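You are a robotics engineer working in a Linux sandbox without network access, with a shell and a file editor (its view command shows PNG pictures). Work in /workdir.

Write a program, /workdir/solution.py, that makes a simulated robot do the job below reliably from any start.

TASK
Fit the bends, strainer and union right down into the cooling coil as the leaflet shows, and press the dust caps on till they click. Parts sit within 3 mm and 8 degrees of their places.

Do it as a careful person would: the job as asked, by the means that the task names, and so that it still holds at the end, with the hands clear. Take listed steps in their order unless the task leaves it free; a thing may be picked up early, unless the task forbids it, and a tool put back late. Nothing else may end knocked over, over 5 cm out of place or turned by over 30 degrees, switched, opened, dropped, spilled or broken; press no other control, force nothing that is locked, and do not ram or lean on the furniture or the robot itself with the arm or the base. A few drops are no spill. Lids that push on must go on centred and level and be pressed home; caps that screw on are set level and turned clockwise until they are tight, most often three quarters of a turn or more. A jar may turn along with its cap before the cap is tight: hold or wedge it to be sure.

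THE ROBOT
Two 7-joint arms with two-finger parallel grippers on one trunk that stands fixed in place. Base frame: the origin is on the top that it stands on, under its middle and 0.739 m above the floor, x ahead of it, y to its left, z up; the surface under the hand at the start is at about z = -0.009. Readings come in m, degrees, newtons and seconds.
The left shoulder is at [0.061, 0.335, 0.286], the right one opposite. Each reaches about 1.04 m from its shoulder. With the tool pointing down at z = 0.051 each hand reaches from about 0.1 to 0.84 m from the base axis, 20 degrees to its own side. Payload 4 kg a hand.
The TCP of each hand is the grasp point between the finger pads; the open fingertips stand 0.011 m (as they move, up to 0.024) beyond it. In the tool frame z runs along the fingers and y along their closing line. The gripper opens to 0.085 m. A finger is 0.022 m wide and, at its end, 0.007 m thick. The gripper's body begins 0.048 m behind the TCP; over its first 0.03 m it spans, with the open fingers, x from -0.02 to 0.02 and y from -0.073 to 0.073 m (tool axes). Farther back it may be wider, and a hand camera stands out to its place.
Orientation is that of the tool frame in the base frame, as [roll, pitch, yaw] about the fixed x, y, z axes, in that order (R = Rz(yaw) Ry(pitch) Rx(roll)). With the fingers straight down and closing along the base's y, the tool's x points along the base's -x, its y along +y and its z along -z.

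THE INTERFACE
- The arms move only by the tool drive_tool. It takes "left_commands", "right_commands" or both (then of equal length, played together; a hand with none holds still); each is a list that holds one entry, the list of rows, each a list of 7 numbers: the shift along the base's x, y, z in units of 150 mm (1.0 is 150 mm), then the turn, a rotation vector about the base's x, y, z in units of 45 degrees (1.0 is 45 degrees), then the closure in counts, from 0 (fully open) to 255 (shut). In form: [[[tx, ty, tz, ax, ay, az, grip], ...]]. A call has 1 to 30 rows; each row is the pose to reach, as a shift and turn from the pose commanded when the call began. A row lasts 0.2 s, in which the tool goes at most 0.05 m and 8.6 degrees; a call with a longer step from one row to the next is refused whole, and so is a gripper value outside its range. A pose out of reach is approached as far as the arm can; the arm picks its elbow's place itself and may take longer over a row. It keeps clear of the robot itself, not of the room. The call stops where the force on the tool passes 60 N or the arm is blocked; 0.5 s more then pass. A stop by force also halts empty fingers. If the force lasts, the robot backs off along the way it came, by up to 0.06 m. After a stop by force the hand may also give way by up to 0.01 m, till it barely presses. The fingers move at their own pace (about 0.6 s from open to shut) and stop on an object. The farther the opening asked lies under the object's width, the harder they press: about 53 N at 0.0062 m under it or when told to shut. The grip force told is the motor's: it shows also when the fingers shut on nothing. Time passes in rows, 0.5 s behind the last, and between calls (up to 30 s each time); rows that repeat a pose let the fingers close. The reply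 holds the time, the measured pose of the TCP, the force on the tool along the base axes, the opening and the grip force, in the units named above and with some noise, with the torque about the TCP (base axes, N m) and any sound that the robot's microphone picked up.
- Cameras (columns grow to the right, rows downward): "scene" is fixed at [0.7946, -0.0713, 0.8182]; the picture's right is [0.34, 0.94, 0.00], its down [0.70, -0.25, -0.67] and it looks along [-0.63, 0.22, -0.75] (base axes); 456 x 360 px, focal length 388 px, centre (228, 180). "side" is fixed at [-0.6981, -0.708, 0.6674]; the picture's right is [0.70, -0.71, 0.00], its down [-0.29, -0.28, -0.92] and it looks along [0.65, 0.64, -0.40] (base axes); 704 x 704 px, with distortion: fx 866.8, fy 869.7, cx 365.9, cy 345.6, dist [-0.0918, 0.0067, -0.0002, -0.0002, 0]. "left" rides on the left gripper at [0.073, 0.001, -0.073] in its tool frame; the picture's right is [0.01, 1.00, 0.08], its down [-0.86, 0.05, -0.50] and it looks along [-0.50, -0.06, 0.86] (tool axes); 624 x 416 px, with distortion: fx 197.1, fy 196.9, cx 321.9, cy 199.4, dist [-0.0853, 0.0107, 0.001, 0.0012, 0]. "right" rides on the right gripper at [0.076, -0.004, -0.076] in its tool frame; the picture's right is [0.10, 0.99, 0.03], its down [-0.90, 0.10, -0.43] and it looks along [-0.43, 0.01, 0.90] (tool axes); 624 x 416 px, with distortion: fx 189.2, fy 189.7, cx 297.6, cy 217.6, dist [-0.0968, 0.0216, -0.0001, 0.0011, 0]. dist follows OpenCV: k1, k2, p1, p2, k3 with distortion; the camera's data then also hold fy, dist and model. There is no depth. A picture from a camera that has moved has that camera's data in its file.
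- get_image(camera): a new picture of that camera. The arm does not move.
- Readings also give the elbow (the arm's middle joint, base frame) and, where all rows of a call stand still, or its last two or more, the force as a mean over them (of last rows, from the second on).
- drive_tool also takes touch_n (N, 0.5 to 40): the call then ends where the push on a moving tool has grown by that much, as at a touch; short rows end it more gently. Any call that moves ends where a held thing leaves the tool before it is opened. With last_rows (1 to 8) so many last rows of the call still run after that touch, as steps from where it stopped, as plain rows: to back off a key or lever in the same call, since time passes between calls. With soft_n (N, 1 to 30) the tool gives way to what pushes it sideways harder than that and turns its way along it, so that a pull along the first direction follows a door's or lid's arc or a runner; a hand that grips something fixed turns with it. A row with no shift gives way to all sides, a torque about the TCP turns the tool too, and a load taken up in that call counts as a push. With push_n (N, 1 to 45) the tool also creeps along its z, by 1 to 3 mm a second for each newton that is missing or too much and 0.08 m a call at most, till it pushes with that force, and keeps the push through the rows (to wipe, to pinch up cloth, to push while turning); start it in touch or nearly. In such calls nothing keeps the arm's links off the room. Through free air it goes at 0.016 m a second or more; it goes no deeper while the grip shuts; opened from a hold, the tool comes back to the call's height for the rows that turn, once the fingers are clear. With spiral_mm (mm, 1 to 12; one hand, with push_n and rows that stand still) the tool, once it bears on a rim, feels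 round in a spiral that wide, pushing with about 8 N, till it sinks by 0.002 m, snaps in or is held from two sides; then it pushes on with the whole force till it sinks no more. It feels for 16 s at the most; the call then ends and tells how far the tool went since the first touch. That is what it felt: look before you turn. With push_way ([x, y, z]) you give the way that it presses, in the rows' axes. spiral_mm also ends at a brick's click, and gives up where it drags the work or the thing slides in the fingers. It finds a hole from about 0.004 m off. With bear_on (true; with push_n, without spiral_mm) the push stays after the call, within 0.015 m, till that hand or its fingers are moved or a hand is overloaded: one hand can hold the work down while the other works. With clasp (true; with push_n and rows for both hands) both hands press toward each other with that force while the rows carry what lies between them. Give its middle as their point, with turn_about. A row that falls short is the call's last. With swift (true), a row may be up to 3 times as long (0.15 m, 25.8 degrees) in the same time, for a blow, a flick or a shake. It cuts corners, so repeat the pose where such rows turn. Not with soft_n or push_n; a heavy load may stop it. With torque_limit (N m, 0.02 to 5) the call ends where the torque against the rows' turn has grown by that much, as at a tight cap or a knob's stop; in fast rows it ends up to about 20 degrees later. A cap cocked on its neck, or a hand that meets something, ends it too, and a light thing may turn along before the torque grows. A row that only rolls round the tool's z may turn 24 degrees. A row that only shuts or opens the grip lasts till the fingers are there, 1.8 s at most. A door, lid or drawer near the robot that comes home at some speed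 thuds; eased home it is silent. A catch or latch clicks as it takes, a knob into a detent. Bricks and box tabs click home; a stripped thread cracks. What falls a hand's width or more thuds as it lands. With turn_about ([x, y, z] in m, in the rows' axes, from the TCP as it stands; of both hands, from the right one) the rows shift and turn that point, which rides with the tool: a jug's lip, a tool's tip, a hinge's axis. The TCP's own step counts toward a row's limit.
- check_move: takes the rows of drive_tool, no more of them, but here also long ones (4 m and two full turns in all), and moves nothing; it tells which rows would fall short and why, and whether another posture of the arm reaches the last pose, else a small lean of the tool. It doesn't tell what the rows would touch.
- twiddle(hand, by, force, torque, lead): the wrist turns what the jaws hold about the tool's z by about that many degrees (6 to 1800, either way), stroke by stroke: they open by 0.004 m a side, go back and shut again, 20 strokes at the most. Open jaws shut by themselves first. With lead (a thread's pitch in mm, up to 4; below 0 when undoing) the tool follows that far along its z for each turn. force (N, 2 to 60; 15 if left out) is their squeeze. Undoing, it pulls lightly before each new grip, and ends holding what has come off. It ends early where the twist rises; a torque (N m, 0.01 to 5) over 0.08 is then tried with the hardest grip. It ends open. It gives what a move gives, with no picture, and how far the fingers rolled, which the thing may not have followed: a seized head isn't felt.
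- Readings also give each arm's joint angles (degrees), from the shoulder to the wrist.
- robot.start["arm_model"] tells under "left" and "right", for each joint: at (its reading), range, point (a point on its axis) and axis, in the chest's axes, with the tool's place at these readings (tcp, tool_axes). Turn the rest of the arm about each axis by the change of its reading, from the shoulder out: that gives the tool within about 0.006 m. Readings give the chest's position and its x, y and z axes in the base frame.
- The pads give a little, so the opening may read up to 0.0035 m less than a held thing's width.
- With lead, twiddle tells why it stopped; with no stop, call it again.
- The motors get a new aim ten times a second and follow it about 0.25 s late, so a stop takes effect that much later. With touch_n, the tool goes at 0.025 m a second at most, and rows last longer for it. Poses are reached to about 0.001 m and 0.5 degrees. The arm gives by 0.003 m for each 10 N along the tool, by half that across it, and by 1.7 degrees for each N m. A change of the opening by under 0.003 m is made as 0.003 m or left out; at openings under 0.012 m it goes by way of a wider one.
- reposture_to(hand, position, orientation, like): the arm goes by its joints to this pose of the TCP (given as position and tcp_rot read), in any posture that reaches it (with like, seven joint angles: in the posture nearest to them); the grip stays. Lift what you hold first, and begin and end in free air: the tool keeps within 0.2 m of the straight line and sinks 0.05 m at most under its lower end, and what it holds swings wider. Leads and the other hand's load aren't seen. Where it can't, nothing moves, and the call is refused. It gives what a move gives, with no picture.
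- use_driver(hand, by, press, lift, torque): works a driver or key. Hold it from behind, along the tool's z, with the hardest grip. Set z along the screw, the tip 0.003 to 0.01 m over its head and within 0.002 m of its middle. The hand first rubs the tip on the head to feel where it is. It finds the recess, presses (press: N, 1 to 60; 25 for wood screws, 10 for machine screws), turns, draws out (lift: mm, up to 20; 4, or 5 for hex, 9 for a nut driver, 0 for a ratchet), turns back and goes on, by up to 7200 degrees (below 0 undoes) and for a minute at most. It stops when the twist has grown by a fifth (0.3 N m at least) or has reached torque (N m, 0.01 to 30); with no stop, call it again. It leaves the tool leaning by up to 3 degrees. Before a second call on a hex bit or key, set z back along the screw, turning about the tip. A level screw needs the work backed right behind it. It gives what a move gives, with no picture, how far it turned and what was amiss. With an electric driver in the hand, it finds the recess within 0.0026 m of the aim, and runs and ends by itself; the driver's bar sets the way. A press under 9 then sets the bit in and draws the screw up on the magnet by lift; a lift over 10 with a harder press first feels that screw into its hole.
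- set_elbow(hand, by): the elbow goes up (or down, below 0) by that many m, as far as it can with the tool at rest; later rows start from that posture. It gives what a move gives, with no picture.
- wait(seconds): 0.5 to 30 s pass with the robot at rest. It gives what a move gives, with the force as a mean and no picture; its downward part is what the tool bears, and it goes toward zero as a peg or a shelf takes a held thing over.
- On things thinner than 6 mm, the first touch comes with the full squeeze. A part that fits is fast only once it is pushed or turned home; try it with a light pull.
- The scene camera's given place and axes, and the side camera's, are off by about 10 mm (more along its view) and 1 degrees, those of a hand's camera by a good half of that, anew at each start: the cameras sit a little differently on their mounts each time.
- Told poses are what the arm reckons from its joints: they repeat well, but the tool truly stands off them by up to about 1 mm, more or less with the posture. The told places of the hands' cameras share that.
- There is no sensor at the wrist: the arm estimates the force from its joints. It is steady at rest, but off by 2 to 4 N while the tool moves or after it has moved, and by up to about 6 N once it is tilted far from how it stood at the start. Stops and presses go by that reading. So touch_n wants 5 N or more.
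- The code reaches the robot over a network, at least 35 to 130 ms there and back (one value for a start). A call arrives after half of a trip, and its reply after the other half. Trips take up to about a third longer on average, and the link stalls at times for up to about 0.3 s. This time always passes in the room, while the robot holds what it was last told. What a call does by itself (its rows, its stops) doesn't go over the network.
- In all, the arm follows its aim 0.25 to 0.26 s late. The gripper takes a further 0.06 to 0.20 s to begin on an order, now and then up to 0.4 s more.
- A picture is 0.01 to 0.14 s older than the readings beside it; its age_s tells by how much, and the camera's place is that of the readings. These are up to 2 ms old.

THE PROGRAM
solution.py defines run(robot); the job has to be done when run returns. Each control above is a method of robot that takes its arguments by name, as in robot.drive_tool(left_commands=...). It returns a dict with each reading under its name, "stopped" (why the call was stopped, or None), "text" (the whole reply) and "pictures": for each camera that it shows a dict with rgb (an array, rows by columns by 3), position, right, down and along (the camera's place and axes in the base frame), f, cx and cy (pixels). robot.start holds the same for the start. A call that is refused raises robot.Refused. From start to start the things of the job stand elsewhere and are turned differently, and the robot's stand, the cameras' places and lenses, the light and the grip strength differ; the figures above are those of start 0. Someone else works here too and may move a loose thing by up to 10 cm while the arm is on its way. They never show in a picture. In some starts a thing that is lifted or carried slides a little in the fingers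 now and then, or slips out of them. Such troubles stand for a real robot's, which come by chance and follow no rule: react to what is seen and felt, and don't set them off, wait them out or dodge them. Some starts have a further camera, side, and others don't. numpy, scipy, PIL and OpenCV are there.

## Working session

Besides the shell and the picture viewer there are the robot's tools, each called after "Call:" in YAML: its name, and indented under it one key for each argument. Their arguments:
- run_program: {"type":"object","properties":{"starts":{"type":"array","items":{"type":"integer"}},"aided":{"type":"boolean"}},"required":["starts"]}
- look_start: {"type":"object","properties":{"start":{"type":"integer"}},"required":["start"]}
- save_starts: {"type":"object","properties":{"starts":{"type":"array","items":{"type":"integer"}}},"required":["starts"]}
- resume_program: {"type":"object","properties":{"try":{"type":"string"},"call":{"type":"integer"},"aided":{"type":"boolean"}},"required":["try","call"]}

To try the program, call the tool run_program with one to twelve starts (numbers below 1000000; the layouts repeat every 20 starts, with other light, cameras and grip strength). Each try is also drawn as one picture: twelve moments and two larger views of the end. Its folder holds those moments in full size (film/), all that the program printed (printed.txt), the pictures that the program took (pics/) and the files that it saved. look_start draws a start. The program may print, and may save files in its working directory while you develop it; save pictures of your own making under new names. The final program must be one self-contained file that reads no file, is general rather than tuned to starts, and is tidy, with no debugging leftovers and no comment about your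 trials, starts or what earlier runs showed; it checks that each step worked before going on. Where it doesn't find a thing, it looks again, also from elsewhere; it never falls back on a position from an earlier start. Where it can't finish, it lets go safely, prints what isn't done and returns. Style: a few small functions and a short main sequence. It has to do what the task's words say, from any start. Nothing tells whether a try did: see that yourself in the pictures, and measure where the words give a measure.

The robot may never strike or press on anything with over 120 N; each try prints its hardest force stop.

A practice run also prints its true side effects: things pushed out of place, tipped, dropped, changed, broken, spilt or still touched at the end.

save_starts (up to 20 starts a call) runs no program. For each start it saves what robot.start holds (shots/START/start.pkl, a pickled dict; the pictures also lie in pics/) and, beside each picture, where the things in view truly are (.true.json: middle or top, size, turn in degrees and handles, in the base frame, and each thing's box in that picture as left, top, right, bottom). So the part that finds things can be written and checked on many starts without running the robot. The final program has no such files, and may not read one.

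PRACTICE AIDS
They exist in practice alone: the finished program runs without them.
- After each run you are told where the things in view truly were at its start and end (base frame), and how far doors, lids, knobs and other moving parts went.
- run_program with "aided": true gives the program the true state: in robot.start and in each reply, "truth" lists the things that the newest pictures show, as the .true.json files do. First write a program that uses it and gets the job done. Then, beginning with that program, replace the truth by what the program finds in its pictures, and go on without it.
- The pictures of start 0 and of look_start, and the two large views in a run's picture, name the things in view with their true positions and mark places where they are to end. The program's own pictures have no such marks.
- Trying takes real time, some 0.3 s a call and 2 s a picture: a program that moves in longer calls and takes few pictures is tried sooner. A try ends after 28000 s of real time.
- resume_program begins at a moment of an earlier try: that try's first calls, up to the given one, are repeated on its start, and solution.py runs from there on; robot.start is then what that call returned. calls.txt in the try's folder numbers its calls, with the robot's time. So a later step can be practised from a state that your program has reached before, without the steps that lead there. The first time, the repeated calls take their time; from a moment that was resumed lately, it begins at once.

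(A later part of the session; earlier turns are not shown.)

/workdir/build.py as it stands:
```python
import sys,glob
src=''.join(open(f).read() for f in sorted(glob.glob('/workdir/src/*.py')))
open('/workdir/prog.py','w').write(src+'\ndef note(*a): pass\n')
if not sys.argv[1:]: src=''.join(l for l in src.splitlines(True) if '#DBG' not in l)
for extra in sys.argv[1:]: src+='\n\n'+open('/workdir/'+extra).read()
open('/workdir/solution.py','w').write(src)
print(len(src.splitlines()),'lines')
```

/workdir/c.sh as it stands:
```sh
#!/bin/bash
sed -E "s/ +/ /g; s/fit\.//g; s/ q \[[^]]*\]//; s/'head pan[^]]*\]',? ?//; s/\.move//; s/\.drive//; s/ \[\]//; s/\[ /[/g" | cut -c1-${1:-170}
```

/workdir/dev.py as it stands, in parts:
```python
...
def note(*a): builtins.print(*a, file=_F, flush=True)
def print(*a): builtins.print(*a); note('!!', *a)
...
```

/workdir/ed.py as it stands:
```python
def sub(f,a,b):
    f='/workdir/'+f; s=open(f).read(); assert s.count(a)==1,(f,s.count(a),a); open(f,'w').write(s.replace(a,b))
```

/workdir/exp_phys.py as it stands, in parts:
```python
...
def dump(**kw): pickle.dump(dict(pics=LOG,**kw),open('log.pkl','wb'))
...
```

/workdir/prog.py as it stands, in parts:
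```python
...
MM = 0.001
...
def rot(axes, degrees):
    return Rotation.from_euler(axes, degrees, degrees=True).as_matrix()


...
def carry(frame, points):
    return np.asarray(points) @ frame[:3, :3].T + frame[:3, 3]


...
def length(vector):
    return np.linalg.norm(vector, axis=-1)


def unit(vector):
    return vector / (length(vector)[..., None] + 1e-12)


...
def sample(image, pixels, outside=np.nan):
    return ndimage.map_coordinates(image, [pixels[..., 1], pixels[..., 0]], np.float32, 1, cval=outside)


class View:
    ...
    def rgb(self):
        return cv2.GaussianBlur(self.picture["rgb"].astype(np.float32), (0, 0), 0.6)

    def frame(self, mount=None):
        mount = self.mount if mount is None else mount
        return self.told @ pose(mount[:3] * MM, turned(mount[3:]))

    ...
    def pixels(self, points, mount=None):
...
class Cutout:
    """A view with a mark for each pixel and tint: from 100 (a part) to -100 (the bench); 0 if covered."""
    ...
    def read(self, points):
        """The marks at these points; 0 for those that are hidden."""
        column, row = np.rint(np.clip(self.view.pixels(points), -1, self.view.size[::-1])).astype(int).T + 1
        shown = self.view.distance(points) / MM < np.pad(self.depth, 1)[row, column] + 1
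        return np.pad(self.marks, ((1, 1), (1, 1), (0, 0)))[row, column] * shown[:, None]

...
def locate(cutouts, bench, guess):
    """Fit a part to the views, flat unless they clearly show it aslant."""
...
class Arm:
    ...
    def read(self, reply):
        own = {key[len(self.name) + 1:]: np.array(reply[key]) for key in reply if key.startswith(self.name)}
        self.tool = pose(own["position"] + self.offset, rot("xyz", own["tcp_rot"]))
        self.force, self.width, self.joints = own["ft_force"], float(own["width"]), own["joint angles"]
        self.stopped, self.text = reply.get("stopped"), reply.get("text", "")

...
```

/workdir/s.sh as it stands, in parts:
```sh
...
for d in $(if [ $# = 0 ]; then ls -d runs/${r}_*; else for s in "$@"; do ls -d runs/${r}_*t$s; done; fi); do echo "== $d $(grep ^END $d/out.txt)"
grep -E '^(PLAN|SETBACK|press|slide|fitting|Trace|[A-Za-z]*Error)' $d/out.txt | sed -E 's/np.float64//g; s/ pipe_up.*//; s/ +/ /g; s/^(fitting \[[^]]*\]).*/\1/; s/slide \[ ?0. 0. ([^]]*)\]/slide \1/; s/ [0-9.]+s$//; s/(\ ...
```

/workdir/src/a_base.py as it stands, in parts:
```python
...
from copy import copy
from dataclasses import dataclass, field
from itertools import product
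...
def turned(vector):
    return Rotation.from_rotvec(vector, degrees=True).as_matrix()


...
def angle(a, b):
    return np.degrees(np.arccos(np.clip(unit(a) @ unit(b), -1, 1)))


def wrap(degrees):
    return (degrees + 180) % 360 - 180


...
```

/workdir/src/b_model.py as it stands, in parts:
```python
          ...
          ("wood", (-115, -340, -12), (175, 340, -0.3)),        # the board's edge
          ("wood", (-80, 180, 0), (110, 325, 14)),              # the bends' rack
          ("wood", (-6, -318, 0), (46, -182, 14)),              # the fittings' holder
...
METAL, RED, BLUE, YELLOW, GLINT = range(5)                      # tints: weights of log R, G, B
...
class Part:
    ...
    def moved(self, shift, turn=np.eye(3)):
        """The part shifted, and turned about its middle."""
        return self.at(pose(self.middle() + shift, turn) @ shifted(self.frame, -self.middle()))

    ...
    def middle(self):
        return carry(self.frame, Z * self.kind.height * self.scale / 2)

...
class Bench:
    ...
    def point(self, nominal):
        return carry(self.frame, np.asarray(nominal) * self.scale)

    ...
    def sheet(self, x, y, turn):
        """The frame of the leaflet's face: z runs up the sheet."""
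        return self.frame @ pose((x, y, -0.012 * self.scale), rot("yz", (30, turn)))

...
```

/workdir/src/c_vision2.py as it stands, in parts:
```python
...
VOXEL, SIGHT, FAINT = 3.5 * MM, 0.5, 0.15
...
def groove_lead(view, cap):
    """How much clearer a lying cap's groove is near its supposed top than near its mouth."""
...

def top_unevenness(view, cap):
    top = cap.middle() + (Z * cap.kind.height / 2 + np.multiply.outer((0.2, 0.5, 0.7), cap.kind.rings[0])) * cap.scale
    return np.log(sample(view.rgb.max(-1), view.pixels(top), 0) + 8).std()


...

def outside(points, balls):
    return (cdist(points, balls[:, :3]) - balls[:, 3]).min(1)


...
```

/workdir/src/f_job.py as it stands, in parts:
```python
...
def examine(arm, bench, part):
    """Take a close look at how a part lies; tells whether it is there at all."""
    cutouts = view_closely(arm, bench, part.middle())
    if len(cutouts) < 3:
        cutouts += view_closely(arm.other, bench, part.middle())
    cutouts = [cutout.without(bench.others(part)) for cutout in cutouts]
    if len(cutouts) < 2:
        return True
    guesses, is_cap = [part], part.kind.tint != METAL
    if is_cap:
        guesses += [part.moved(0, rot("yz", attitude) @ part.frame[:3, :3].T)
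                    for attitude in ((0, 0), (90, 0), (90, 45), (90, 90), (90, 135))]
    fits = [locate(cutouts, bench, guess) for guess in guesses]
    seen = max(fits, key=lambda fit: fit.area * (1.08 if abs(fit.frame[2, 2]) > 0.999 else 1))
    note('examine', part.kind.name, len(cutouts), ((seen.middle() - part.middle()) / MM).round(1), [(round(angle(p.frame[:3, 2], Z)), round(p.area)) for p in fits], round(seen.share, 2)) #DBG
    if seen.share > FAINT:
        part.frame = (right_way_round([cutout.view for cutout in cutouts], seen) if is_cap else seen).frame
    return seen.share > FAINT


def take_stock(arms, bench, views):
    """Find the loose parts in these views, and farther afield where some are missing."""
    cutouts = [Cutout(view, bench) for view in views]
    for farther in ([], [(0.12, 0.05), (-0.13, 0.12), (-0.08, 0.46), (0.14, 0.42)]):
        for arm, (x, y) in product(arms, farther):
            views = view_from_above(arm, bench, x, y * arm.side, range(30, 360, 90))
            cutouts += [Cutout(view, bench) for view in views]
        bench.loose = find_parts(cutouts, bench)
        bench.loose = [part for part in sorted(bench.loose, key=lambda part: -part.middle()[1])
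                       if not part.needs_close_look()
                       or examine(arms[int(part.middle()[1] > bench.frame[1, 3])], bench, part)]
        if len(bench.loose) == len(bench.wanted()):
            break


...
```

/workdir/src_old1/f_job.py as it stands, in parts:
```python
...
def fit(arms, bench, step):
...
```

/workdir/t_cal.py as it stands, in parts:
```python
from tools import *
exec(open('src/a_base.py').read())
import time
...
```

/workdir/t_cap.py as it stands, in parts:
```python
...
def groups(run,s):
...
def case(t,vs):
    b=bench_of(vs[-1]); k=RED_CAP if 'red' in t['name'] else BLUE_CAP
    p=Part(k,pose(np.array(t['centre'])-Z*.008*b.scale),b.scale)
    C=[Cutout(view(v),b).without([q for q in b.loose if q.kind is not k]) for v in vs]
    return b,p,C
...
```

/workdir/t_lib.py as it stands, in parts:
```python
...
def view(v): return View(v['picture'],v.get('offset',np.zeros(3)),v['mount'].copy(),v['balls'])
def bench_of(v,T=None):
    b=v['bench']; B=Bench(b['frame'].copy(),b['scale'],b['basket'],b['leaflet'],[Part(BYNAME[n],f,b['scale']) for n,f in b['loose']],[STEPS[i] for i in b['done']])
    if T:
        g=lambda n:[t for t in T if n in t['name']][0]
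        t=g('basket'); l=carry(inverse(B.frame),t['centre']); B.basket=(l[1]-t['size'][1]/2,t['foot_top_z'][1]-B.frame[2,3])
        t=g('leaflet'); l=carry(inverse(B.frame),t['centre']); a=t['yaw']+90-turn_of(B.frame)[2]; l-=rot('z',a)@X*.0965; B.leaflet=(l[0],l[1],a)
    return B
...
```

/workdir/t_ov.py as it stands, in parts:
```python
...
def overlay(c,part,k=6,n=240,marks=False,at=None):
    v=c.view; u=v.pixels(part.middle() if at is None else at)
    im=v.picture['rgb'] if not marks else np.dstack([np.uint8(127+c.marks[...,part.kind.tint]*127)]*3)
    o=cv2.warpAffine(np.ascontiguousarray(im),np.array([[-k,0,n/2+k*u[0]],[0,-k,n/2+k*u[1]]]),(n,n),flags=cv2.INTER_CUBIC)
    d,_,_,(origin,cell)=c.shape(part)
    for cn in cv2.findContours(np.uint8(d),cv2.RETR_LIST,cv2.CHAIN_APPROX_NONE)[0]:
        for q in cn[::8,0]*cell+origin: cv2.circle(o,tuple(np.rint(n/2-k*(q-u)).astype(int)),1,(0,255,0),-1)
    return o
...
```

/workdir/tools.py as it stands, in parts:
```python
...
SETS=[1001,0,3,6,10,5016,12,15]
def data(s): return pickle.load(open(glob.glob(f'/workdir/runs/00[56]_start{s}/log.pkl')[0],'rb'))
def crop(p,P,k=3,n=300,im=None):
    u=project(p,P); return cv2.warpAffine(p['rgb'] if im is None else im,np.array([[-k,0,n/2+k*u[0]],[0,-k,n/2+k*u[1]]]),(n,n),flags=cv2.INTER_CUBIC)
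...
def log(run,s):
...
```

```bash
cd /workdir && grep -nE "^(examine bend|SETB|PLAN)" -B1 runs/018_start17/out.txt | grep -E "picture|examine bend . .* 0\.[12]|PLAN front bend 2|SETB" | sed -E 's/pipe_up.*//' | ./c.sh 60 | tr '\n' ';' | cut -c1-2600; echo; echo; grep -nE "^(examine bend|SETB|FOUND)" -B1 runs/018_start26/out.txt | grep -vE "^--" | sed -E 's/pipe_up.*//' | ./c.sh 330 | head -24; cat t_show.py | head -30
```

```text
69- #66 picture 25 get_to_know.take_stock.examine.view_close;161:SETBACK the part slipped out of the fingers ;211- #188 picture 62 ;220- #196 picture 65 ;221:examine bend 3 [2.5 1.4 0. ] [(90, 191)] 0.23;332:PLAN front bend 2 right staging cost 11.9 lean 0 0 [0.23;346- #304 picture 88 ;347:examine bend 4 [-0.3 3.5 -0. ] [(90, 157)] 0.19;348:PLAN front bend 2 right staging cost 12.1 lean 0 0 [0.23;357:SETBACK the fingers missed the bend ;412- #359 picture 110 ;421- #367 picture 113 ;422:examine bend 3 [3.5 1.2 -0. ] [(90, 183)] 0.22;450:PLAN front bend 2 right staging cost 12.4 lean 0 0 [0.23;463- #403 picture 124 ;464:examine bend 4 [0. 0.8 0. ] [(90, 160)] 0.19;465:PLAN front bend 2 right staging cost 12.5 lean 0 0 [0.23;474:SETBACK the fingers missed the bend ;528- #457 picture 146 ;544- #472 picture 150 ;545:examine bend 4 [2. 2.8 0. ] [(90, 133)] 0.16;573:PLAN front bend 2 right final cost 21.4 lean 60 30 [0.31;584- #506 picture 160 ;585:examine bend 3 [-1.2 -2.6 -0. ] [(90, 94)] 0.11;586:SETBACK the bend has been moved ;637- #550 picture 181 ;653- #565 picture 185 ;654:examine bend 4 [2.2 3.1 -0. ] [(90, 138)] 0.17;682:PLAN front bend 2 right final cost 20.9 lean 60 30 [0.31;693- #599 picture 195 ;694:examine bend 3 [-1.5 -0.5 0. ] [(90, 102)] 0.12;695:SETBACK the bend has been moved ;746- #643 picture 216 ;762- #658 picture 220 ;763:examine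 bend 4 [2.2 3.1 -0. ] [(90, 143)] 0.17;791:PLAN front bend 2 right final cost 20.8 lean 60 30 [0.31;802- #692 picture 230 ;803:examine bend 3 [-0.9 -0.7 -0. ] [(90, 107)] 0.13;804:SETBACK the bend has been moved ;855- #736 picture 251 ;871- #751 picture 255 ;872:examine bend 4 [2.1 3.2 -0. ] [(90, 137)] 0.16;900:PLAN front bend 2 right final cost 20.5 lean 60 30 [0.31;911- #785 picture 265 ;912:examine bend 3 [-2.7 1.4 -0. ] [(90, 128)] 0.15;913:PLAN front bend 2 right final cost 24.2 lean 60 30 [0.31;1059- #914 picture 273 ;1060:examine bend 4 [0.2 -0.2 0. ] [(90, 628)] 0.76;1070:SETBACK the fingers met something beside the bend ;1126- #969 picture 295 ;1167- #1004 picture 306 ;1204- #1037 picture 311 ;1238- #1067 picture 316 ;1277:SETBACK the part slipped out of the fingers ;


62- #60 picture 22 get_to_know.view_from_above.look_round.look_at
63:FOUND 11 of 11 in 22 bend [138 158 1] t90 0.75; blue cap [177 -179 3] t0 0.80; red cap [174 -133 3] t90 0.74; bend [175 292 25] t0 0.52; union [360 -248 30] t0 0.64; bend [256 249 25] t0 0.49; bend [251 320 25] t0 0.53; strainer [316 -150 35] t0 0.49; bend [303 253 25] t0 0.54; bend [298 323 25] t0 0.49; bend [344 327 25] t0 
70- #67 picture 25 get_to_know.take_stock.examine.view_closely.look_round.look_at
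71:examine bend 3 [-0.5 -0.8 -0. ] [(90, 585)] 0.68
235- #205 496.0 r 
236:SETBACK the part slipped out of the fingers 
282- #245 picture 70 
283:FOUND 6 of 6 in 18 bend [137 158 1] t90 0.78; blue cap [177 -179 3] t0 0.76; red cap [175 -133 3] t90 0.79; bend [278 205 19] t75 0.54; union [360 -248 30] t0 0.64; strainer [316 -150 35] t0 0.44
296- #258 picture 74 
297:examine bend 4 [-1.1 0.8 -2.2] [(82, 302)] 0.5
307- #268 picture 77 
308:examine bend 3 [0.3 -0.5 -0. ] [(90, 581)] 0.68
348- #303 picture 87 
349:examine bend 4 [-0. -0.5 0. ] [(90, 637)] 0.77
360- #312 725.1 r 
361:SETBACK the part slipped out of the fingers 
407- #352 picture 106 
408:FOUND 6 of 6 in 18 blue cap [177 -179 3] t0 0.77; red cap [175 -133 3] t90 0.79; bend [469 -85 8] t120 0.57; bend [278 205 18] t75 0.53; union [360 -248 30] t0 0.65; strainer [316 -150 35] t0 0.44
421- #365 picture 110 
422:examine bend 4 [-0.8 1.2 -2. ] [(82, 315)] 0.54
433- #376 picture 113 
434:examine bend 3 [0.6 1.6 -0.4] [(118, 467)] 0.62
469- #406 picture 122 
470:examine bend 3 [0.2 0.2 -0.1] [(118, 457)] 0.61
from t_ov import *
ims=[]
for a in sys.argv[1:]:
    r,s,i=map(int,a.split('/')); D=log(r,s); x=D['views'][i]; B=bench_of(x,D['truth']); v=view(x)
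    if x['load']:
        p=B.seated(STEPS[8 if 'red' in x['load'][0] else 7]); L=Part(BYNAME[x['load'][0]],x['tool']@x['load'][1],B.scale); c=Cutout(v,B,[L]+[q for q in B.fitted() if q.kind is not p.kind]); q=fit_part([c],p,(2,2,0,0,0,0),(4,3,2))
    elif x['who'].endswith('pick'):
        tgt=(x['tool']@pose(Z*.065))[:3,3]; TP=true_parts(x['truth'],B); p=min(TP,key=lambda p:length(p.middle()-tgt)); c=Cutout(v,B,[q for q in TP if q is not p]); q=fit_part([c],grounded(p,B).moved(np.array([1,1,0])*MM),FLAT)
    else:
        tgt=(x['tool']@pose(Z*.075))[:3,3]; st=min([t for t in STEPS if t not in B.done and t.kind.name==D['views'][i-1]['load'][0]],key=lambda t:length(B.seated(t).middle()-tgt)); q=p=B.seated(st); c=Cutout(v,B,B.fitted())
    print(a,x['hand'],((q.middle()-p.middle())/MM).round(1),[(t['name'][-6:],((t['centre']-p.middle())/MM).round(1)) for t in x['truth'] if length(t['centre']-p.middle())<.01])
    ims+=[overlay(c,q,2.2,240),overlay(c,q,2.2,240,True)]
sheet(ims,6,'v/a.png')
```

```bash
cd /workdir && cat t_ov.py; python3 - <<'E'
from tools import *
for r,s,i in ((18,17,88),(18,17,124),(18,17,160),(18,26,74)):
    D=log(r,s); print([(t['centre'],t['yaw'],t['tilt'],t.get('size')) for t in D['views'][i]['truth'] if 'bend' in t['name'] and t['centre'][2]<.08 and t['tilt']>3])
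print([t for t in D['views'][i]['truth'] if 'bend' in t['name']][0])
D=log(18,24)
for i,v in enumerate(D['views']):
    t=[t for t in v['truth'] if 'box' in t['name']]
    if t: print(i,t); break
print({t['name'] for v in D['views'] for t in v['truth']})
E
```

```text
from t_lib import *
def true_parts(T,b):
    out=[]
    for n,k in KIND.items():
        for t in T:
            if n in t['name'] and t['tilt']<8:
                out.append(Part(k,pose(np.array(t['centre'])-Z*k.height*b.scale/2,rot('z',t['yaw']+90)),b.scale))
    return out
def overlay(c,part,k=6,n=240,marks=False,at=None):
    v=c.view; u=v.pixels(part.middle() if at is None else at)
    im=v.picture['rgb'] if not marks else np.dstack([np.uint8(127+c.marks[...,part.kind.tint]*127)]*3)
    o=cv2.warpAffine(np.ascontiguousarray(im),np.array([[-k,0,n/2+k*u[0]],[0,-k,n/2+k*u[1]]]),(n,n),flags=cv2.INTER_CUBIC)
    d,_,_,(origin,cell)=c.shape(part)
    for cn in cv2.findContours(np.uint8(d),cv2.RETR_LIST,cv2.CHAIN_APPROX_NONE)[0]:
        for q in cn[::8,0]*cell+origin: cv2.circle(o,tuple(np.rint(n/2-k*(q-u)).astype(int)),1,(0,255,0),-1)
    return o
if __name__=='__main__':
    r,s=map(int,sys.argv[1].split('/')); D=log(r,s); V=[v for v in D['views'] if v['who'].startswith('view_half')]
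    b=bench_of(V[-1],D['truth']); W=[Cutout(view(v),b,[]) for v in V]
    ims=[]; TP=true_parts(D['truth'],b)
    for p in [TP[int(i)] for i in sys.argv[2:]]:
        for v in (W[:4] if p.kind is not BEND else W[6:10]):
            ims+= [overlay(v,p,5,180),overlay(v,p,5,180,True)]
    sheet(ims,8,'v/a.png')
[([0.141, 0.37, 0.003], -98.0, 91, [0.041, 0.012, 0.037]), ([0.229, 0.277, 0.021], 50.0, 91, [0.041, 0.012, 0.037])]
[([0.141, 0.37, 0.003], -98.0, 91, [0.041, 0.012, 0.037]), ([0.235, 0.276, 0.021], 54.0, 91, [0.041, 0.012, 0.037])]
[([0.141, 0.37, 0.003], -98.0, 91, [0.041, 0.012, 0.037]), ([0.314, 0.321, 0.021], 23.0, 91, [0.041, 0.012, 0.037])]
[([0.277, 0.208, 0.018], 40.0, 80, [0.042, 0.012, 0.037]), ([0.137, 0.158, 0.002], -149.0, 91, [0.042, 0.012, 0.037])]
{'name': 'copper return bend', 'centre': [0.277, 0.208, 0.018], 'size': [0.042, 0.012, 0.037], 'yaw': 40.0, 'tilt': 80, 'foot_top_z': [0.006, 0.029]}
31 [{'name': 'brown spares box lid', 'centre': [0.585, 0.253, -0.165], 'moves': 'turns', 'axis': [0.75, -0.66, 0.0], 'pivot': [0.541, 0.203, -0.165], 'now': -0.0, 'shut_open': [90.0, 0.0]}]
{'blue dust cap', 'red dust cap', 'coil job board', 'compressor base plate', 'washing basket', 'blue shirt', 'large thumb nut', 'copper inlet strainer', 'brass outlet union', 'coil leaflet', 'brown spares box lid', 'small cooling coil', 'copper return bend'}
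```

```bash
cd /workdir && sed -i 's/np.uint8(127+c.marks\[...,part.kind.tint\]\*127)/np.uint8(127+c.marks[...,part.kind.tint]*1.27)/' t_ov.py && cat > t_rack.py <<'E'
from t_ov import *
ims=[]
for r,s,I,P in ((18,17,(85,86,87,88),(.229,.277,.021)),(18,26,(71,72,73,74),(.277,.208,.018))):
    D=log(r,s)
    for i in I:
        x=D['views'][i]; B=bench_of(x); c=Cutout(view(x),B); p=min(B.loose,key=lambda p:length(p.middle()-P)); k=3.2; n=320
        o=overlay(c,p,k,n); u=c.view.pixels(p.middle())
        for h,col in ((14,(255,0,0)),(8,(0,255,255))):
            C=np.array([(-80,180,h),(110,180,h),(110,325,h),(-80,325,h),(-80,180,h)])*MM
            for a,b in zip(C,C[1:]):
                for q in c.view.pixels(B.point(np.linspace(a,b,20))): cv2.circle(o,tuple(np.rint(n/2-k*(q-u)).astype(int)),1,col,-1)
        ims.append(o)
sheet(ims,4,'v/rack.png')
E
python3 t_rack.py
```

```text
(no output)
```

View /workdir/v/rack.png

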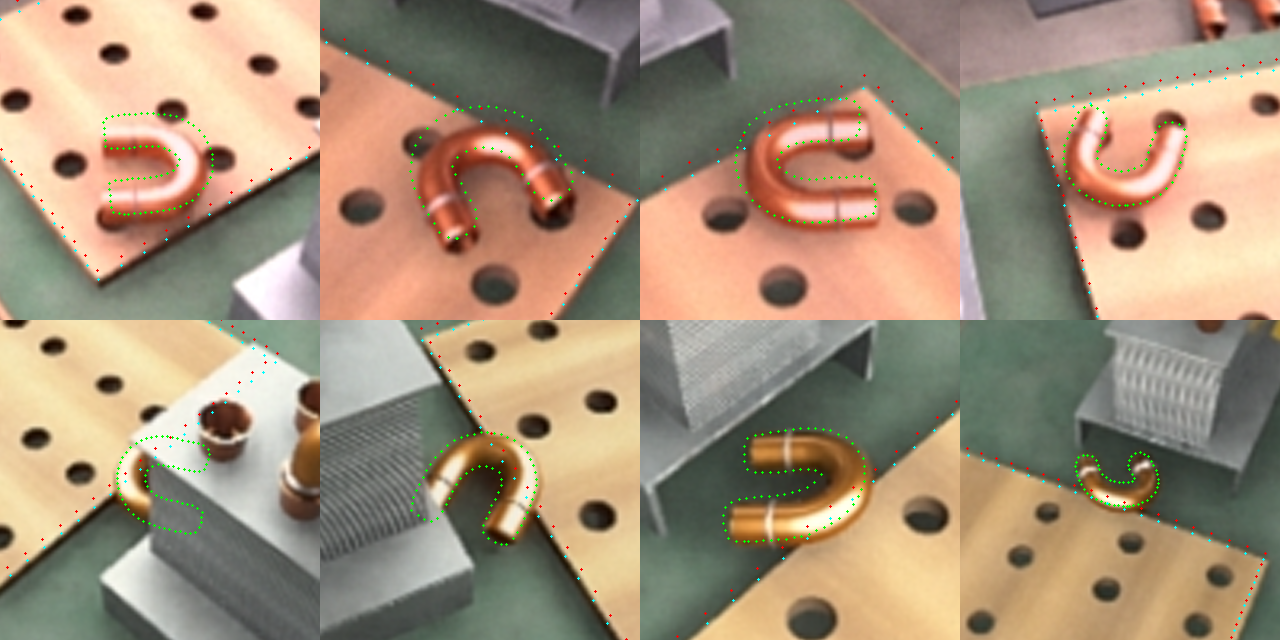

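```bash
cd /workdir && grep -E "^(FOUND|examine red|ends|SETB)" runs/018_start24/out.txt | ./c.sh 200; grep -E "^press" runs/018_start17/out.txt | tr '\n' ';' | sed 's/press//g; s/False//g'; echo; cat t_cap3.py; python3 - <<'E'
from tools import *
import os,re
for d in sorted(glob.glob('runs/01[2368]_start*')):
    if not os.path.exists(d+'/out.txt'): continue
    try: T=pickle.load(open(d+'/log.pkl','rb')); T=T.get('start') or T.get('truth')
    except Exception: continue
    t=[t for t in T if 'red' in t['name']]
    R=[]
    for l in open(d+'/out.txt'):
        if l.startswith('examine red'):
            f=eval(l[l.index('[(')-0:l.rindex(']')+1]); up=max([a for t_,a in f if t_ in (0,180)]+[1]); ly=max([a for t_,a in f if t_ not in (0,180)]+[1]); R.append(round(up/ly,2))
    print(d[5:],t[0]['tilt'] if t else None,R)
E
```

```text
FOUND 11 of 11 in 22 blue cap [180 -166 1] t0 0.87; bend [155 318 12] t0 0.60; bend [202 155 23] t0 0.56; red cap [227 -42 12] t0 0.89; union [274 -242 28] t0 0.58; bend [277 264 23] t0 0.50; bend [27
examine red cap 4 [0.3 0.3 0. ] [(0, 181), (0, 181), (90, 160), (90, 157), (90, 138), (90, 157)] 0.87
ends 1.0 [0.05 -0. 0.05 0.07] [0.028 0.135 0.074 0.073]
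ends 1.0 [0.04 0.02 -0. ] [0.017 0.021 0.027]
SETBACK no red cap can be gripped pipe_up.bring.plan_step.plan_step
FOUND 2 of 2 in 18 blue cap [180 -166 1] t0 0.88; red cap [228 -42 12] t0 0.83
examine red cap 4 [-0.4 0.5 0. ] [(0, 227), (0, 227), (90, 192), (90, 195), (90, 174), (90, 187)] 0.86
ends 1.0 [0.01 -0.02 0.05 0.07] [0.023 0.053 0.056 0.058]
ends 1.0 [0.01 0.02 -0.01] [0.011 0.028 0.03 ]
examine red cap 5 [0.5 -0.2 0. ] [(0, 230), (0, 231), (90, 209), (90, 213), (90, 211), (90, 201)] 0.89
ends 1.0 [0.06 0.01 0.04 0.06 0.03] [0.096 0.044 0.034 0.05 0.041]
ends 1.0 [0.03 0.04 -0.04 -0.03] [0.015 0.011 0.012 0.011]
 0.0 0.0  -0.1; 0.0 0.0  -0.0; 0.0 0.0  -0.0; 0.0 0.0  -0.4; 0.0 0.0  -0.0; 0.0 0.0  5.9; 1.7 0.0  6.2; -1.7 0.0  6.3; 0.0 1.7  6.0; 0.0 -1.7  6.0; 3.4 0.0  5.9; -3.4 0.0  5.8; 0.0 0.0  6.2; 1.7 1.7  6.0; -1.7 -1.7  5.9; 1.7 -1.7  5.9; -1.7 1.7  5.9; 5.1 0.0  6.1; -5.1 0.0  -2.4; 0.0 0.0  -0.2; 0.0 0.0  -0.0; 0.0 0.0  -0.0; 0.0 0.0  0.8; top True -0.6; 0.0 0.0 True -0.4;
from t_cap import *
ims=[]
for r,s,k in ((13,5,10),(13,5,6),(13,6,0),(13,6,2),(13,3,0),(13,5,-1)):
    G=groups(r,s); t,vs=[g for g in G if ('red' if k>=0 else 'blue') in g[0]['name']][k]
    ims+=([crop(v['picture'],t['centre'],4,130) for v in vs]+[np.zeros((130,130,3),np.uint8)])[:4]
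sheet(ims,8,'v/a.png')
012_start2 0 [1.1, 1.05]
013_start10 90 [0.0, 0.0, 0.82, 0.91, 0.66, 0.9, 0.65, 0.9, 0.64, 0.66, 0.0, 0.0, 0.53, 0.0]
013_start19 0 []
013_start3 0 [1.07, 1.06, 1.04]
013_start5 0 [1.05, 1.04, 1.03, 1.04, 1.04, 0.98, 0.79, 0.0, 0.82, 0.0, 1.0, 0.83, 0.86, 0.85, 0.83, 0.88]
013_start6 90 [0.77, 0.79, 0.78]
016_start0 0 [1.02, 1.01]
016_start1 0 [1.06, 1.14]
016_start11 0 [1.03, 1.02]
016_start14 0 [1.04, 1.12]
016_start16 0 [1.04, 1.08]
016_start17 0 [0.92, 0.98, 1.0, 0.96, 0.98, 1.0, 0.98, 0.99, 0.95, 0.93, 0.94, 0.97]
016_start19 0 [1.07, 1.05]
016_start5 0 [1.06, 1.06, 1.04]
018_start17 0 [0.93, 0.9, 1.0, 0.95, 0.98, 0.97, 1.0, 0.99, 1.0, 0.99]
018_start24 0 [1.13, 1.16, 1.08]
018_start26 90 [0.72, 0.76, 0.74, 0.76, 0.74, 0.72, 0.76, 0.74, 0.73, 0.76, 0.73, 0.71]
018_start27 0 [1.11, 1.16]
018_start29 0 [1.01, 1.0, 1.01]
018_start30 90 [0.82, 0.0, 0.83]
018_start32 0 [1.05, 1.08]
018_start34 0 [1.06, 1.14]
```

```bash
cd /workdir && cat t_cap.py | head -20; cat > t_cap3.py <<'E'
from t_cap import *
ims=[]
for r,s,k in ((18,17,0),(18,24,0),(18,26,0),(18,30,0),(16,0,0),(13,10,3),(13,5,10),(16,0,-1)):
    G=groups(r,s); t,vs=[g for g in G if ('red' if k>=0 else 'blue') in g[0]['name']][k]
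    ims+=([crop(v['picture'],t['centre'],4,140) for v in vs]+[np.zeros((140,140,3),np.uint8)]*2)[:4]
sheet(ims,8,'v/caps.png')
E
python3 t_cap3.py
```

```text
from t_lib import *
import itertools
def groups(run,s):
    V=log(run,s)['views']; out=[]
    for v in V:
        if 'examine' not in v['who'] or not v['truth']: continue
        T=[t for t in v['truth'] if 'dust' in t['name']]
        if not T: continue
        aim=v['tool'][:2,3]-v['tool'][:2,0]*(.85*(v['tool'][2,3]-T[0]['centre'][2]+.075)-.08)
        t=min(T,key=lambda t:length(aim-t['centre'][:2]))
        if length(aim-t['centre'][:2])>.012: continue
        if out and out[-1][0]['name']==t['name'] and v['time']-out[-1][1][-1]['time']<25 and v['who']==out[-1][1][-1]['who']: out[-1][1].append(v)
        else: out.append((t,[v]))
    return [g for g in out if len(g[1])>2]
def case(t,vs):
    b=bench_of(vs[-1]); k=RED_CAP if 'red' in t['name'] else BLUE_CAP
    p=Part(k,pose(np.array(t['centre'])-Z*.008*b.scale),b.scale)
    C=[Cutout(view(v),b).without([q for q in b.loose if q.kind is not k]) for v in vs]
    return b,p,C
if __name__=='__main__':
```

View /workdir/v/caps.png

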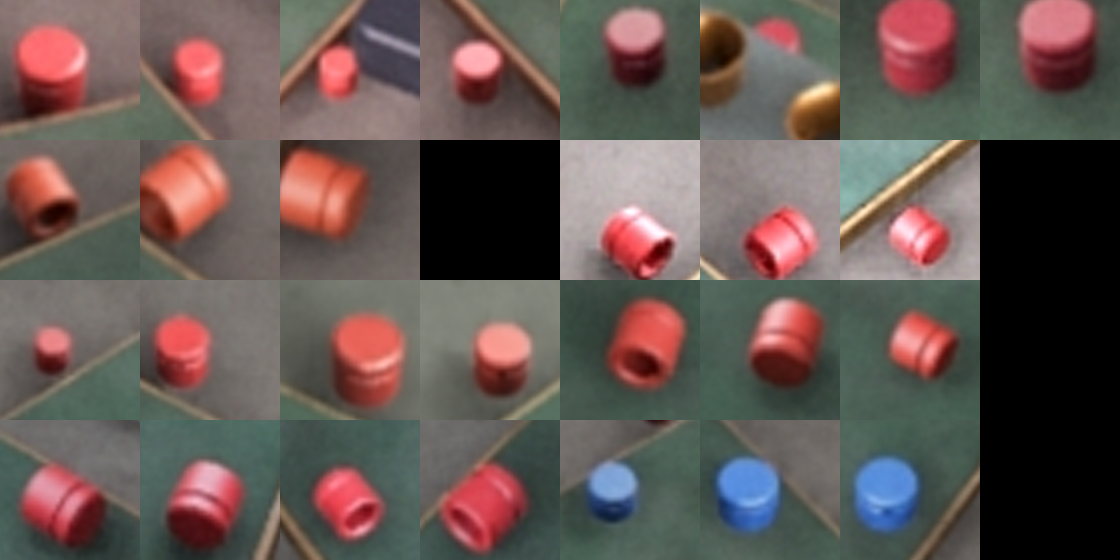

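```bash
cd /workdir && python3 - <<'E'
from ed import sub
sub('src/b_model.py','("wood", (-80, 180, 0), (110, 325, 14)),              # the bends','("wood", (-80, 180, -1), (110, 325, 8)),              # the bends')
E
python3 build.py dev.py; cat > t_cap4.py <<'E'
from t_cap import *
import os
out=[]
for d in sorted(glob.glob('runs/01[368]_start*'))[int(sys.argv[1])::2]:
    r,s=int(d[5:8]),int(d.split('start')[1])
    if not os.path.exists(d+'/log.pkl'): continue
    try: G=groups(r,s)
    except Exception as e: print(d,e); continue
    seen={}
    for t,vs in G:
        key=(t['name'],tuple(t['centre']),vs[0]['hand']); seen[key]=seen.get(key,0)+1
        if seen[key]>2: continue
        b,p,C=case(t,vs)
        p=locate(C,b,p)
        fits=[locate(C,b,p.moved(0,rot('yz',a)@p.frame[:3,:3].T)) for a in ((0,0),(90,0),(90,45),(90,90),(90,135))]
        out.append((r,s,t,b,C,fits))
pickle.dump(out,open(f'/tmp/caps{sys.argv[1]}.pkl','wb')); print(len(out))
E
python3 t_cap4.py 0 & python3 t_cap4.py 1; wait; ls -la /tmp/caps?.pkl
```

```text
1533 lines
36
54
-rw-r--r-- 1 agent agent 400314110 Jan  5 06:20 /tmp/caps0.pkl
-rw-r--r-- 1 agent agent 264815487 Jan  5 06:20 /tmp/caps1.pkl
```

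```bash
cd /workdir && cat > t_cap5.py <<'E'
from t_cap import *
def feats(c,cap):
    top = cap.middle() + (Z * cap.kind.height / 2 + np.multiply.outer((0.15, 0.4, 0.65,0.8), cap.kind.rings[0])) * cap.scale
    vis=(c.read(top.reshape(-1,3))[:,cap.kind.tint]!=0).mean()
    if vis<.95: return [np.nan]*3
    s=np.log(sample(c.view.rgb.max(-1), c.view.pixels(top), 0) + 8)
    m=np.log(sample(c.view.rgb.mean(-1), c.view.pixels(top), 0) + 8)
    return s[:3].std(), m[:3].std(), m[3].mean()-m[:2].mean()
def mouth(c,cap):
    out=[]
    for e in (-1,1):
        n=cap.frame[:3,2]*e
        if unit(c.view.frame()[:3,3]-cap.middle())@n>.4:
            P=carry(cap.frame,(Z*cap.kind.height*(e>0)+np.multiply.outer((0.15,.4,.65,.8),cap.kind.rings[0]))*cap.scale)
            s=np.log(sample(c.view.rgb.max(-1), c.view.pixels(P), 0) + 8); out.append('%+d:%.2f/%.2f'%(e,s[:3].std(),s[3].mean()-s[:2].mean()))
    return ' '.join(out)
L=[]
for k in (0,1):
    for r,s,t,b,C,fits in pickle.load(open(f'/tmp/caps{k}.pkl','rb')):
        ups=[f for f in fits if abs(f.frame[2,2])>.99]; ly=[f for f in fits if abs(f.frame[2,2])<.7]
        best=max(fits,key=lambda f:f.area)
        up=max(ups,key=lambda f:f.area) if ups else best
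        ratio=max([f.area for f in ups]+[1])/max([f.area for f in ly]+[1])
        F=np.array([feats(c,up) for c in C])
        L.append((t['name'][:3],t['tilt']>45,'%d/%d r%.2f u%.3f m%.3f h%.2f'%(r,s,min(ratio,9),*np.nanmedian(F,0))+(' '+' '.join(mouth(c,best) for c in C) if t['tilt']>45 else '')))
for key in (('red',False),('red',True),('blu',False),('blu',True)):
    print(key,'; '.join(l[2] for l in L if l[:2]==key).replace('0.','.'))
E
python3 t_cap5.py
```

```text
('red', False) 13/5 r1.04 u.029 m.023 h-.02; 13/5 r1.03 u.029 m.021 h-.03; 13/5 r1.04 u.014 m.034 h-.02; 13/5 r1.05 u.031 m.030 h-.02; 13/5 r.96 u.024 m.025 h-.03; 16/0 r1.00 u.023 m.019 h-.09; 16/0 r1.02 u.020 m.015 h-.09; 16/11 r1.02 u.026 m.029 h-.05; 16/11 r1.02 u.043 m.034 h-.05; 16/16 r1.04 u.013 m.014 h-.02; 16/16 r1.08 u.012 m.011 h-.05; 16/19 r1.07 u.027 m.017 h-.09; 16/19 r1.05 u.025 m.016 h-.05; 18/17 r.94 u.019 m.028 h-.02; 18/17 r.91 u.022 m.020 h-.03; 18/29 r1.01 u.024 m.020 h-.07; 18/29 r1.00 u.021 m.019 h-.06; 18/32 r1.04 u.035 m.033 h-.09; 18/32 r1.08 u.012 m.019 h-.02; 13/3 r1.07 u.024 m.022 h-.08; 13/3 r1.07 u.025 m.022 h-.12; 16/1 r1.06 u.023 m.037 h-.06; 16/1 r1.13 u.016 m.014 h-.07; 16/14 r1.04 u.035 m.024 h-.07; 16/14 r1.13 u.023 m.012 h-.10; 16/17 r.91 u.019 m.032 h-.03; 16/17 r.99 u.019 m.020 h-.11; 16/5 r1.06 u.029 m.028 h-.01; 16/5 r1.05 u.029 m.020 h-.02; 16/5 r1.02 u.019 m.025 h-.03; 18/24 r1.15 u.050 m.031 h-.13; 18/24 r1.16 u.039 m.025 h-.09; 18/27 r1.09 u.012 m.014 h-.08; 18/27 r1.16 u.011 m.013 h-.08; 18/34 r1.07 u.030 m.015 h-.08; 18/34 r1.12 u.012 m.010 h-.06
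('red', True) 13/10 r.00 u.105 m.141 h-.03 -1:.23/.35 -1:.20/.24 +1:.06/.13; 13/10 r.00 u.137 m.152 h-.04 +1:.06/.06 -1:.30/.55 ; 13/10 r.82 u.143 m.164 h-.16  -1:.31/.54 +1:.09/-.04 +1:.09/-.04; 13/10 r.91 u.106 m.164 h-.11 +1:.23/.00 -1:.14/.13 ; 13/10 r.67 u.114 m.175 h-.14 -1:.08/.06  +1:.25/.05 ; 13/10 r.90 u.096 m.162 h-.11  -1:.15/.18 +1:.16/-.13; 13/10 r.69 u.112 m.180 h-.14 -1:.11/.13  +1:.26/.10 ; 13/10 r.89 u.103 m.164 h-.10  -1:.15/.15 +1:.19/-.04; 13/10 r.59 u.127 m.160 h-.17   +1:.24/.03 ; 13/10 r.62 u.120 m.167 h-.12  +1:.21/-.00  ; 13/10 r.55 u.122 m.178 h-.13 -1:.07/.06 +1:.39/.47 +1:.17/-.04 -1:.09/.14; 13/10 r.49 u.126 m.172 h-.13 -1:.07/.11 +1:.22/.06 +1:.35/.40 -1:.06/.03; 13/5 r.79 u.145 m.168 h-.15 -1:.09/-.04 +1:.27/.38 +1:.08/.01 -1:.14/.11; 13/5 r.00 u.081 m.141 h-.15 +1:.12/.01  -1:.22/.23 ; 13/5 r.82 u.148 m.168 h-.18  -1:.30/.49  +1:.11/-.01; 13/5 r.00 u.095 m.146 h-.16 +1:.13/-.04  -1:.24/.29 ; 13/5 r.82 u.074 m.092 h-.11 -1:.14/.11 -1:.11/.07 +1:.10/-.15 +1:.09/-.17; 13/5 r.85 u.084 m.096 h-.12 -1:.15/.13 -1:.09/.04 +1:.12/-.09 +1:.10/-.17; 18/26 r.72 u.164 m.169 h-.06 +1:.29/.37 +1:.09/-.17 ; 18/26 r.76 u.157 m.165 h-.09 +1:.32/.31 +1:.18/-.11 ; 13/6 r.75 u.119 m.135 h-.05 +1:.12/.13 -1:.14/.19 -1:.32/.58; 13/6 r.77 u.127 m.148 h-.06 -1:.31/.49  +1:.11/.14; 13/6 r.77 u.126 m.170 h-.13 -1:.09/.11 -1:.08/.01 +1:.25/.27 ; 18/30 r.81 u.044 m.146 h-.01 +1:.22/.16 +1:.07/-.02 -1:.06/.06; 18/30 r.00 u.110 m.148 h-.07 +1:.08/-.03 +1:.24/.33 -1:.15/.13; 18/30 r.83 u.116 m.136 h-.13 +1:.06/-.09  -1:.19/.50 
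('blu', False) 13/10 r1.15 u.003 m.009 h-.02; 13/10 r1.16 u.002 m.006 h-.02; 13/5 r1.14 u.011 m.021 h-.02; 13/5 r1.20 u.013 m.021 h-.04; 16/0 r.91 u.011 m.025 h-.01; 16/11 r1.08 u.018 m.016 h-.05; 16/16 r1.26 u.006 m.012 h-.01; 16/19 r1.36 u.011 m.012 h-.01; 18/17 r1.15 u.011 m.009 h-.03; 18/17 r1.23 u.011 m.011 h-.04; 18/26 r.99 u.012 m.011 h-.04; 18/26 r1.03 u.009 m.012 h-.04; 18/29 r1.20 u.013 m.012 h-.02; 18/29 r1.23 u.012 m.011 h-.03; 18/32 r.97 u.035 m.020 h-.09; 13/3 r1.07 u.003 m.012 h-.03; 13/3 r1.14 u.004 m.010 h-.02; 13/6 r1.01 u.016 m.010 h-.04; 13/6 r.99 u.017 m.011 h-.03; 16/1 r1.05 u.010 m.013 h-.01; 16/14 r1.01 u.015 m.023 h-.02; 16/17 r1.16 u.012 m.009 h-.03; 16/17 r1.20 u.010 m.008 h-.04; 16/5 r1.25 u.012 m.020 h-.04; 16/5 r1.26 u.013 m.018 h-.03; 18/27 r1.92 u.002 m.008 h-.01; 18/30 r1.18 u.003 m.010 h-.01; 18/34 r1.08 u.010 m.012 h-.01
('blu', True) 
```

```bash
cd /workdir && python3 - <<'E'
from ed import sub
s=open('src/c_vision2.py').read()
a=s.index('def top_unevenness'); b=s.index('def outside')
s=s[:a]+'''def top_shading(cutouts, cap):
    """How uneven and how hollow a cap's supposed top looks, in each view that shows it."""
    top = carry(cap.frame, (np.multiply.outer((0.15, 0.4, 0.65, 0.8), cap.kind.rings[0])
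                            + Z * cap.kind.height) * cap.scale)
    for cutout in cutouts:
        view = cutout.view
        if (angle(view.frame()[:3, 3] - cap.middle(), cap.frame[:3, 2]) < 67
                and cutout.read(top.reshape(-1, 3)).any(1).mean() > 0.95):
            shades = np.log(sample(view.rgb.mean(-1), view.pixels(top), 0) + 8)
            yield shades[:3].std(), shades[3].mean() - shades[:2].mean()


def locate_cap(cutouts, bench, cap):
    """A cap's outline hardly tells how it lies; its even top, its hollow and its groove do."""
    def flipped(fit):
        return replace(fit, frame=fit.moved(0, turned(180 * fit.frame[:3, 0])).frame)

    def merit(fit):
        return (sum(groove_lead(cutout.view, fit) for cutout in cutouts)
                - sum(hollow for _, hollow in top_shading(cutouts, fit)))

    standing, *lying = [locate(cutouts, bench, cap.moved(0, rot("yz", attitude) @ cap.frame[:3, :3].T))
                        for attitude in ((0, 0), (90, 0), (90, 45), (90, 90), (90, 135))]
    if standing.frame[2, 2] > 0.7:
        uneven, hollow = np.median(list(top_shading(cutouts, standing)) or [(0, 0)], 0)
        note('top', round(uneven, 3), round(hollow, 3), round(standing.area), [round(p.area) for p in lying]) #DBG
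        if uneven < 0.06:
            return standing
        if hollow > 0.05 and standing.area > 0.85 * max(fit.area for fit in lying):
            return flipped(standing)
    best = max(lying, key=lambda fit: fit.area)
    note('ends', round(merit(best), 2), round(merit(flipped(best)), 2)) #DBG
    return max((best, flipped(best)), key=merit)


'''+s[b:]
open('src/c_vision2.py','w').write(s)
sub('src/a_base.py','import dataclass, field','import dataclass, field, replace')
s=open('src/f_job.py').read()
a=s.index('    guesses, is_cap ='); b=s.index('def take_stock')
s=s[:a]+'''    seen = (locate if part.kind.tint == METAL else locate_cap)(cutouts, bench, part)
    note('examine', part.kind.name, len(cutouts), ((seen.middle() - part.middle()) / MM).round(1), round(angle(seen.frame[:3, 2], Z)), round(seen.share, 2)) #DBG
    if seen.share > FAINT:
        part.frame = seen.frame
    return seen.share > FAINT


'''+s[b:]
open('src/f_job.py','w').write(s)
E
python3 build.py dev.py; cat > t_cap5.py <<'E'
from t_cap import *
for k in (int(sys.argv[1]),):
    for r,s,t,b,C,fits in pickle.load(open(f'/tmp/caps{k}.pkl','rb')):
        p=locate_cap(C,b,fits[2]); tilt=angle(p.frame[:3,2],Z)
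        if abs(tilt-t['tilt'])>4 or t['tilt']>5:
            f=p.moved(0,turned(180*p.frame[:3,0]))
            print(r,s,t['name'][:3],t['tilt'],round(tilt),'dyaw %.0f'%wrap(np.degrees(np.arctan2(p.frame[1,2],p.frame[0,2]))-t['yaw']),'groove %.2f'%sum(groove_lead(c.view,p) for c in C),'hollow top %.2f mouth %.2f'%tuple(sum(h for _,h in top_shading(C,q)) for q in (p,f)),'%.2f'%p.share)
E
python3 t_cap5.py 0 > /tmp/a.txt & python3 t_cap5.py 1; wait; cat /tmp/a.txt
```

```text
1547 lines
13 6 red 90 90 dyaw -95 groove 0.22 hollow top 0.32 mouth 1.11 0.82
13 6 red 90 90 dyaw -94 groove 0.21 hollow top 0.33 mouth 0.74 0.82
13 6 red 90 90 dyaw -88 groove 0.52 hollow top 0.30 mouth 0.41 0.88
18 30 red 90 90 dyaw -90 groove 0.20 hollow top 0.25 mouth 0.56 0.66
18 30 red 90 90 dyaw -91 groove 0.23 hollow top 0.29 mouth 0.64 0.76
18 30 red 90 90 dyaw -90 groove 0.52 hollow top 0.06 mouth 0.75 0.90
13 10 red 90 90 dyaw -89 groove 0.27 hollow top 0.28 mouth 0.81 0.79
13 10 blu 0 4 dyaw -15 groove 0.27 hollow top -0.10 mouth 0.00 0.70
13 10 red 90 90 dyaw -90 groove 0.30 hollow top 0.21 mouth 0.76 0.72
13 10 red 90 90 dyaw -91 groove 0.30 hollow top 0.22 mouth 0.78 0.86
13 10 red 90 90 dyaw -90 groove 0.18 hollow top 0.26 mouth 0.13 0.87
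13 10 red 90 90 dyaw -89 groove 0.68 hollow top 0.16 mouth 0.13 0.89
13 10 blu 0 5 dyaw -21 groove 0.39 hollow top -0.12 mouth 0.00 0.62
13 10 red 90 90 dyaw -90 groove 0.17 hollow top 0.31 mouth 0.00 0.86
13 10 red 90 90 dyaw -89 groove 0.71 hollow top 0.19 mouth 0.19 0.90
13 10 red 90 90 dyaw -90 groove 0.17 hollow top 0.28 mouth 0.07 0.87
13 10 red 90 90 dyaw 90 groove 0.41 hollow top 0.00 mouth 0.16 0.88
13 10 red 90 90 dyaw 90 groove 0.50 hollow top 0.00 mouth 0.16 0.87
13 10 red 90 90 dyaw 90 groove 0.75 hollow top 0.35 mouth 0.81 0.90
13 10 red 89 90 dyaw 90 groove 0.87 hollow top 0.29 mouth 0.88 0.90
13 5 red 89 90 dyaw -90 groove 0.36 hollow top 0.24 mouth 1.14 0.87
13 5 red 89 90 dyaw -88 groove 0.13 hollow top 0.34 mouth 0.37 0.82
13 5 red 89 90 dyaw -92 groove 0.32 hollow top 0.21 mouth 1.01 0.88
13 5 red 89 90 dyaw -94 groove 0.12 hollow top 0.17 mouth 0.51 0.84
13 5 red 90 90 dyaw 90 groove -0.24 hollow top -0.26 mouth 0.43 0.88
13 5 red 90 90 dyaw 86 groove -0.23 hollow top -0.23 mouth 0.44 0.85
18 26 red 90 90 dyaw -95 groove 0.17 hollow top 0.00 mouth -0.14 0.81
18 26 red 90 90 dyaw -95 groove 0.16 hollow top 0.00 mouth 0.00 0.78
```

```bash
cd /workdir && cat > t_cap6.py <<'E'
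from t_cap import *
from t_ov import overlay
L=[x for x in pickle.load(open('/tmp/caps0.pkl','rb')) if x[2]['tilt']>45]
ims=[]
for r,s,t,b,C,fits in [[x for x in L if x[:2]==(13,5)][4],[x for x in L if x[:2]==(13,10)][5]]:
    p=locate_cap(C,b,fits[2]); print([round(groove_lead(c.view,p),2) for c in C])
    for c in C[:4]:
        o=overlay(c,p,5,160); u=c.view.pixels(p.middle()); q=c.view.pixels(carry(p.frame,Z*.016*p.scale)); cv2.circle(o,tuple(np.rint(80-5*(q-u)).astype(int)),3,(0,255,255),-1); ims.append(o)
sheet(ims,8,'v/caps2.png')
E
python3 t_cap6.py
```

```text
[np.float32(-0.13), np.float32(-0.13), np.float32(0.02), np.float32(-0.0)]
[np.float32(0.08), np.float32(0.07), np.float32(0.02)]
```

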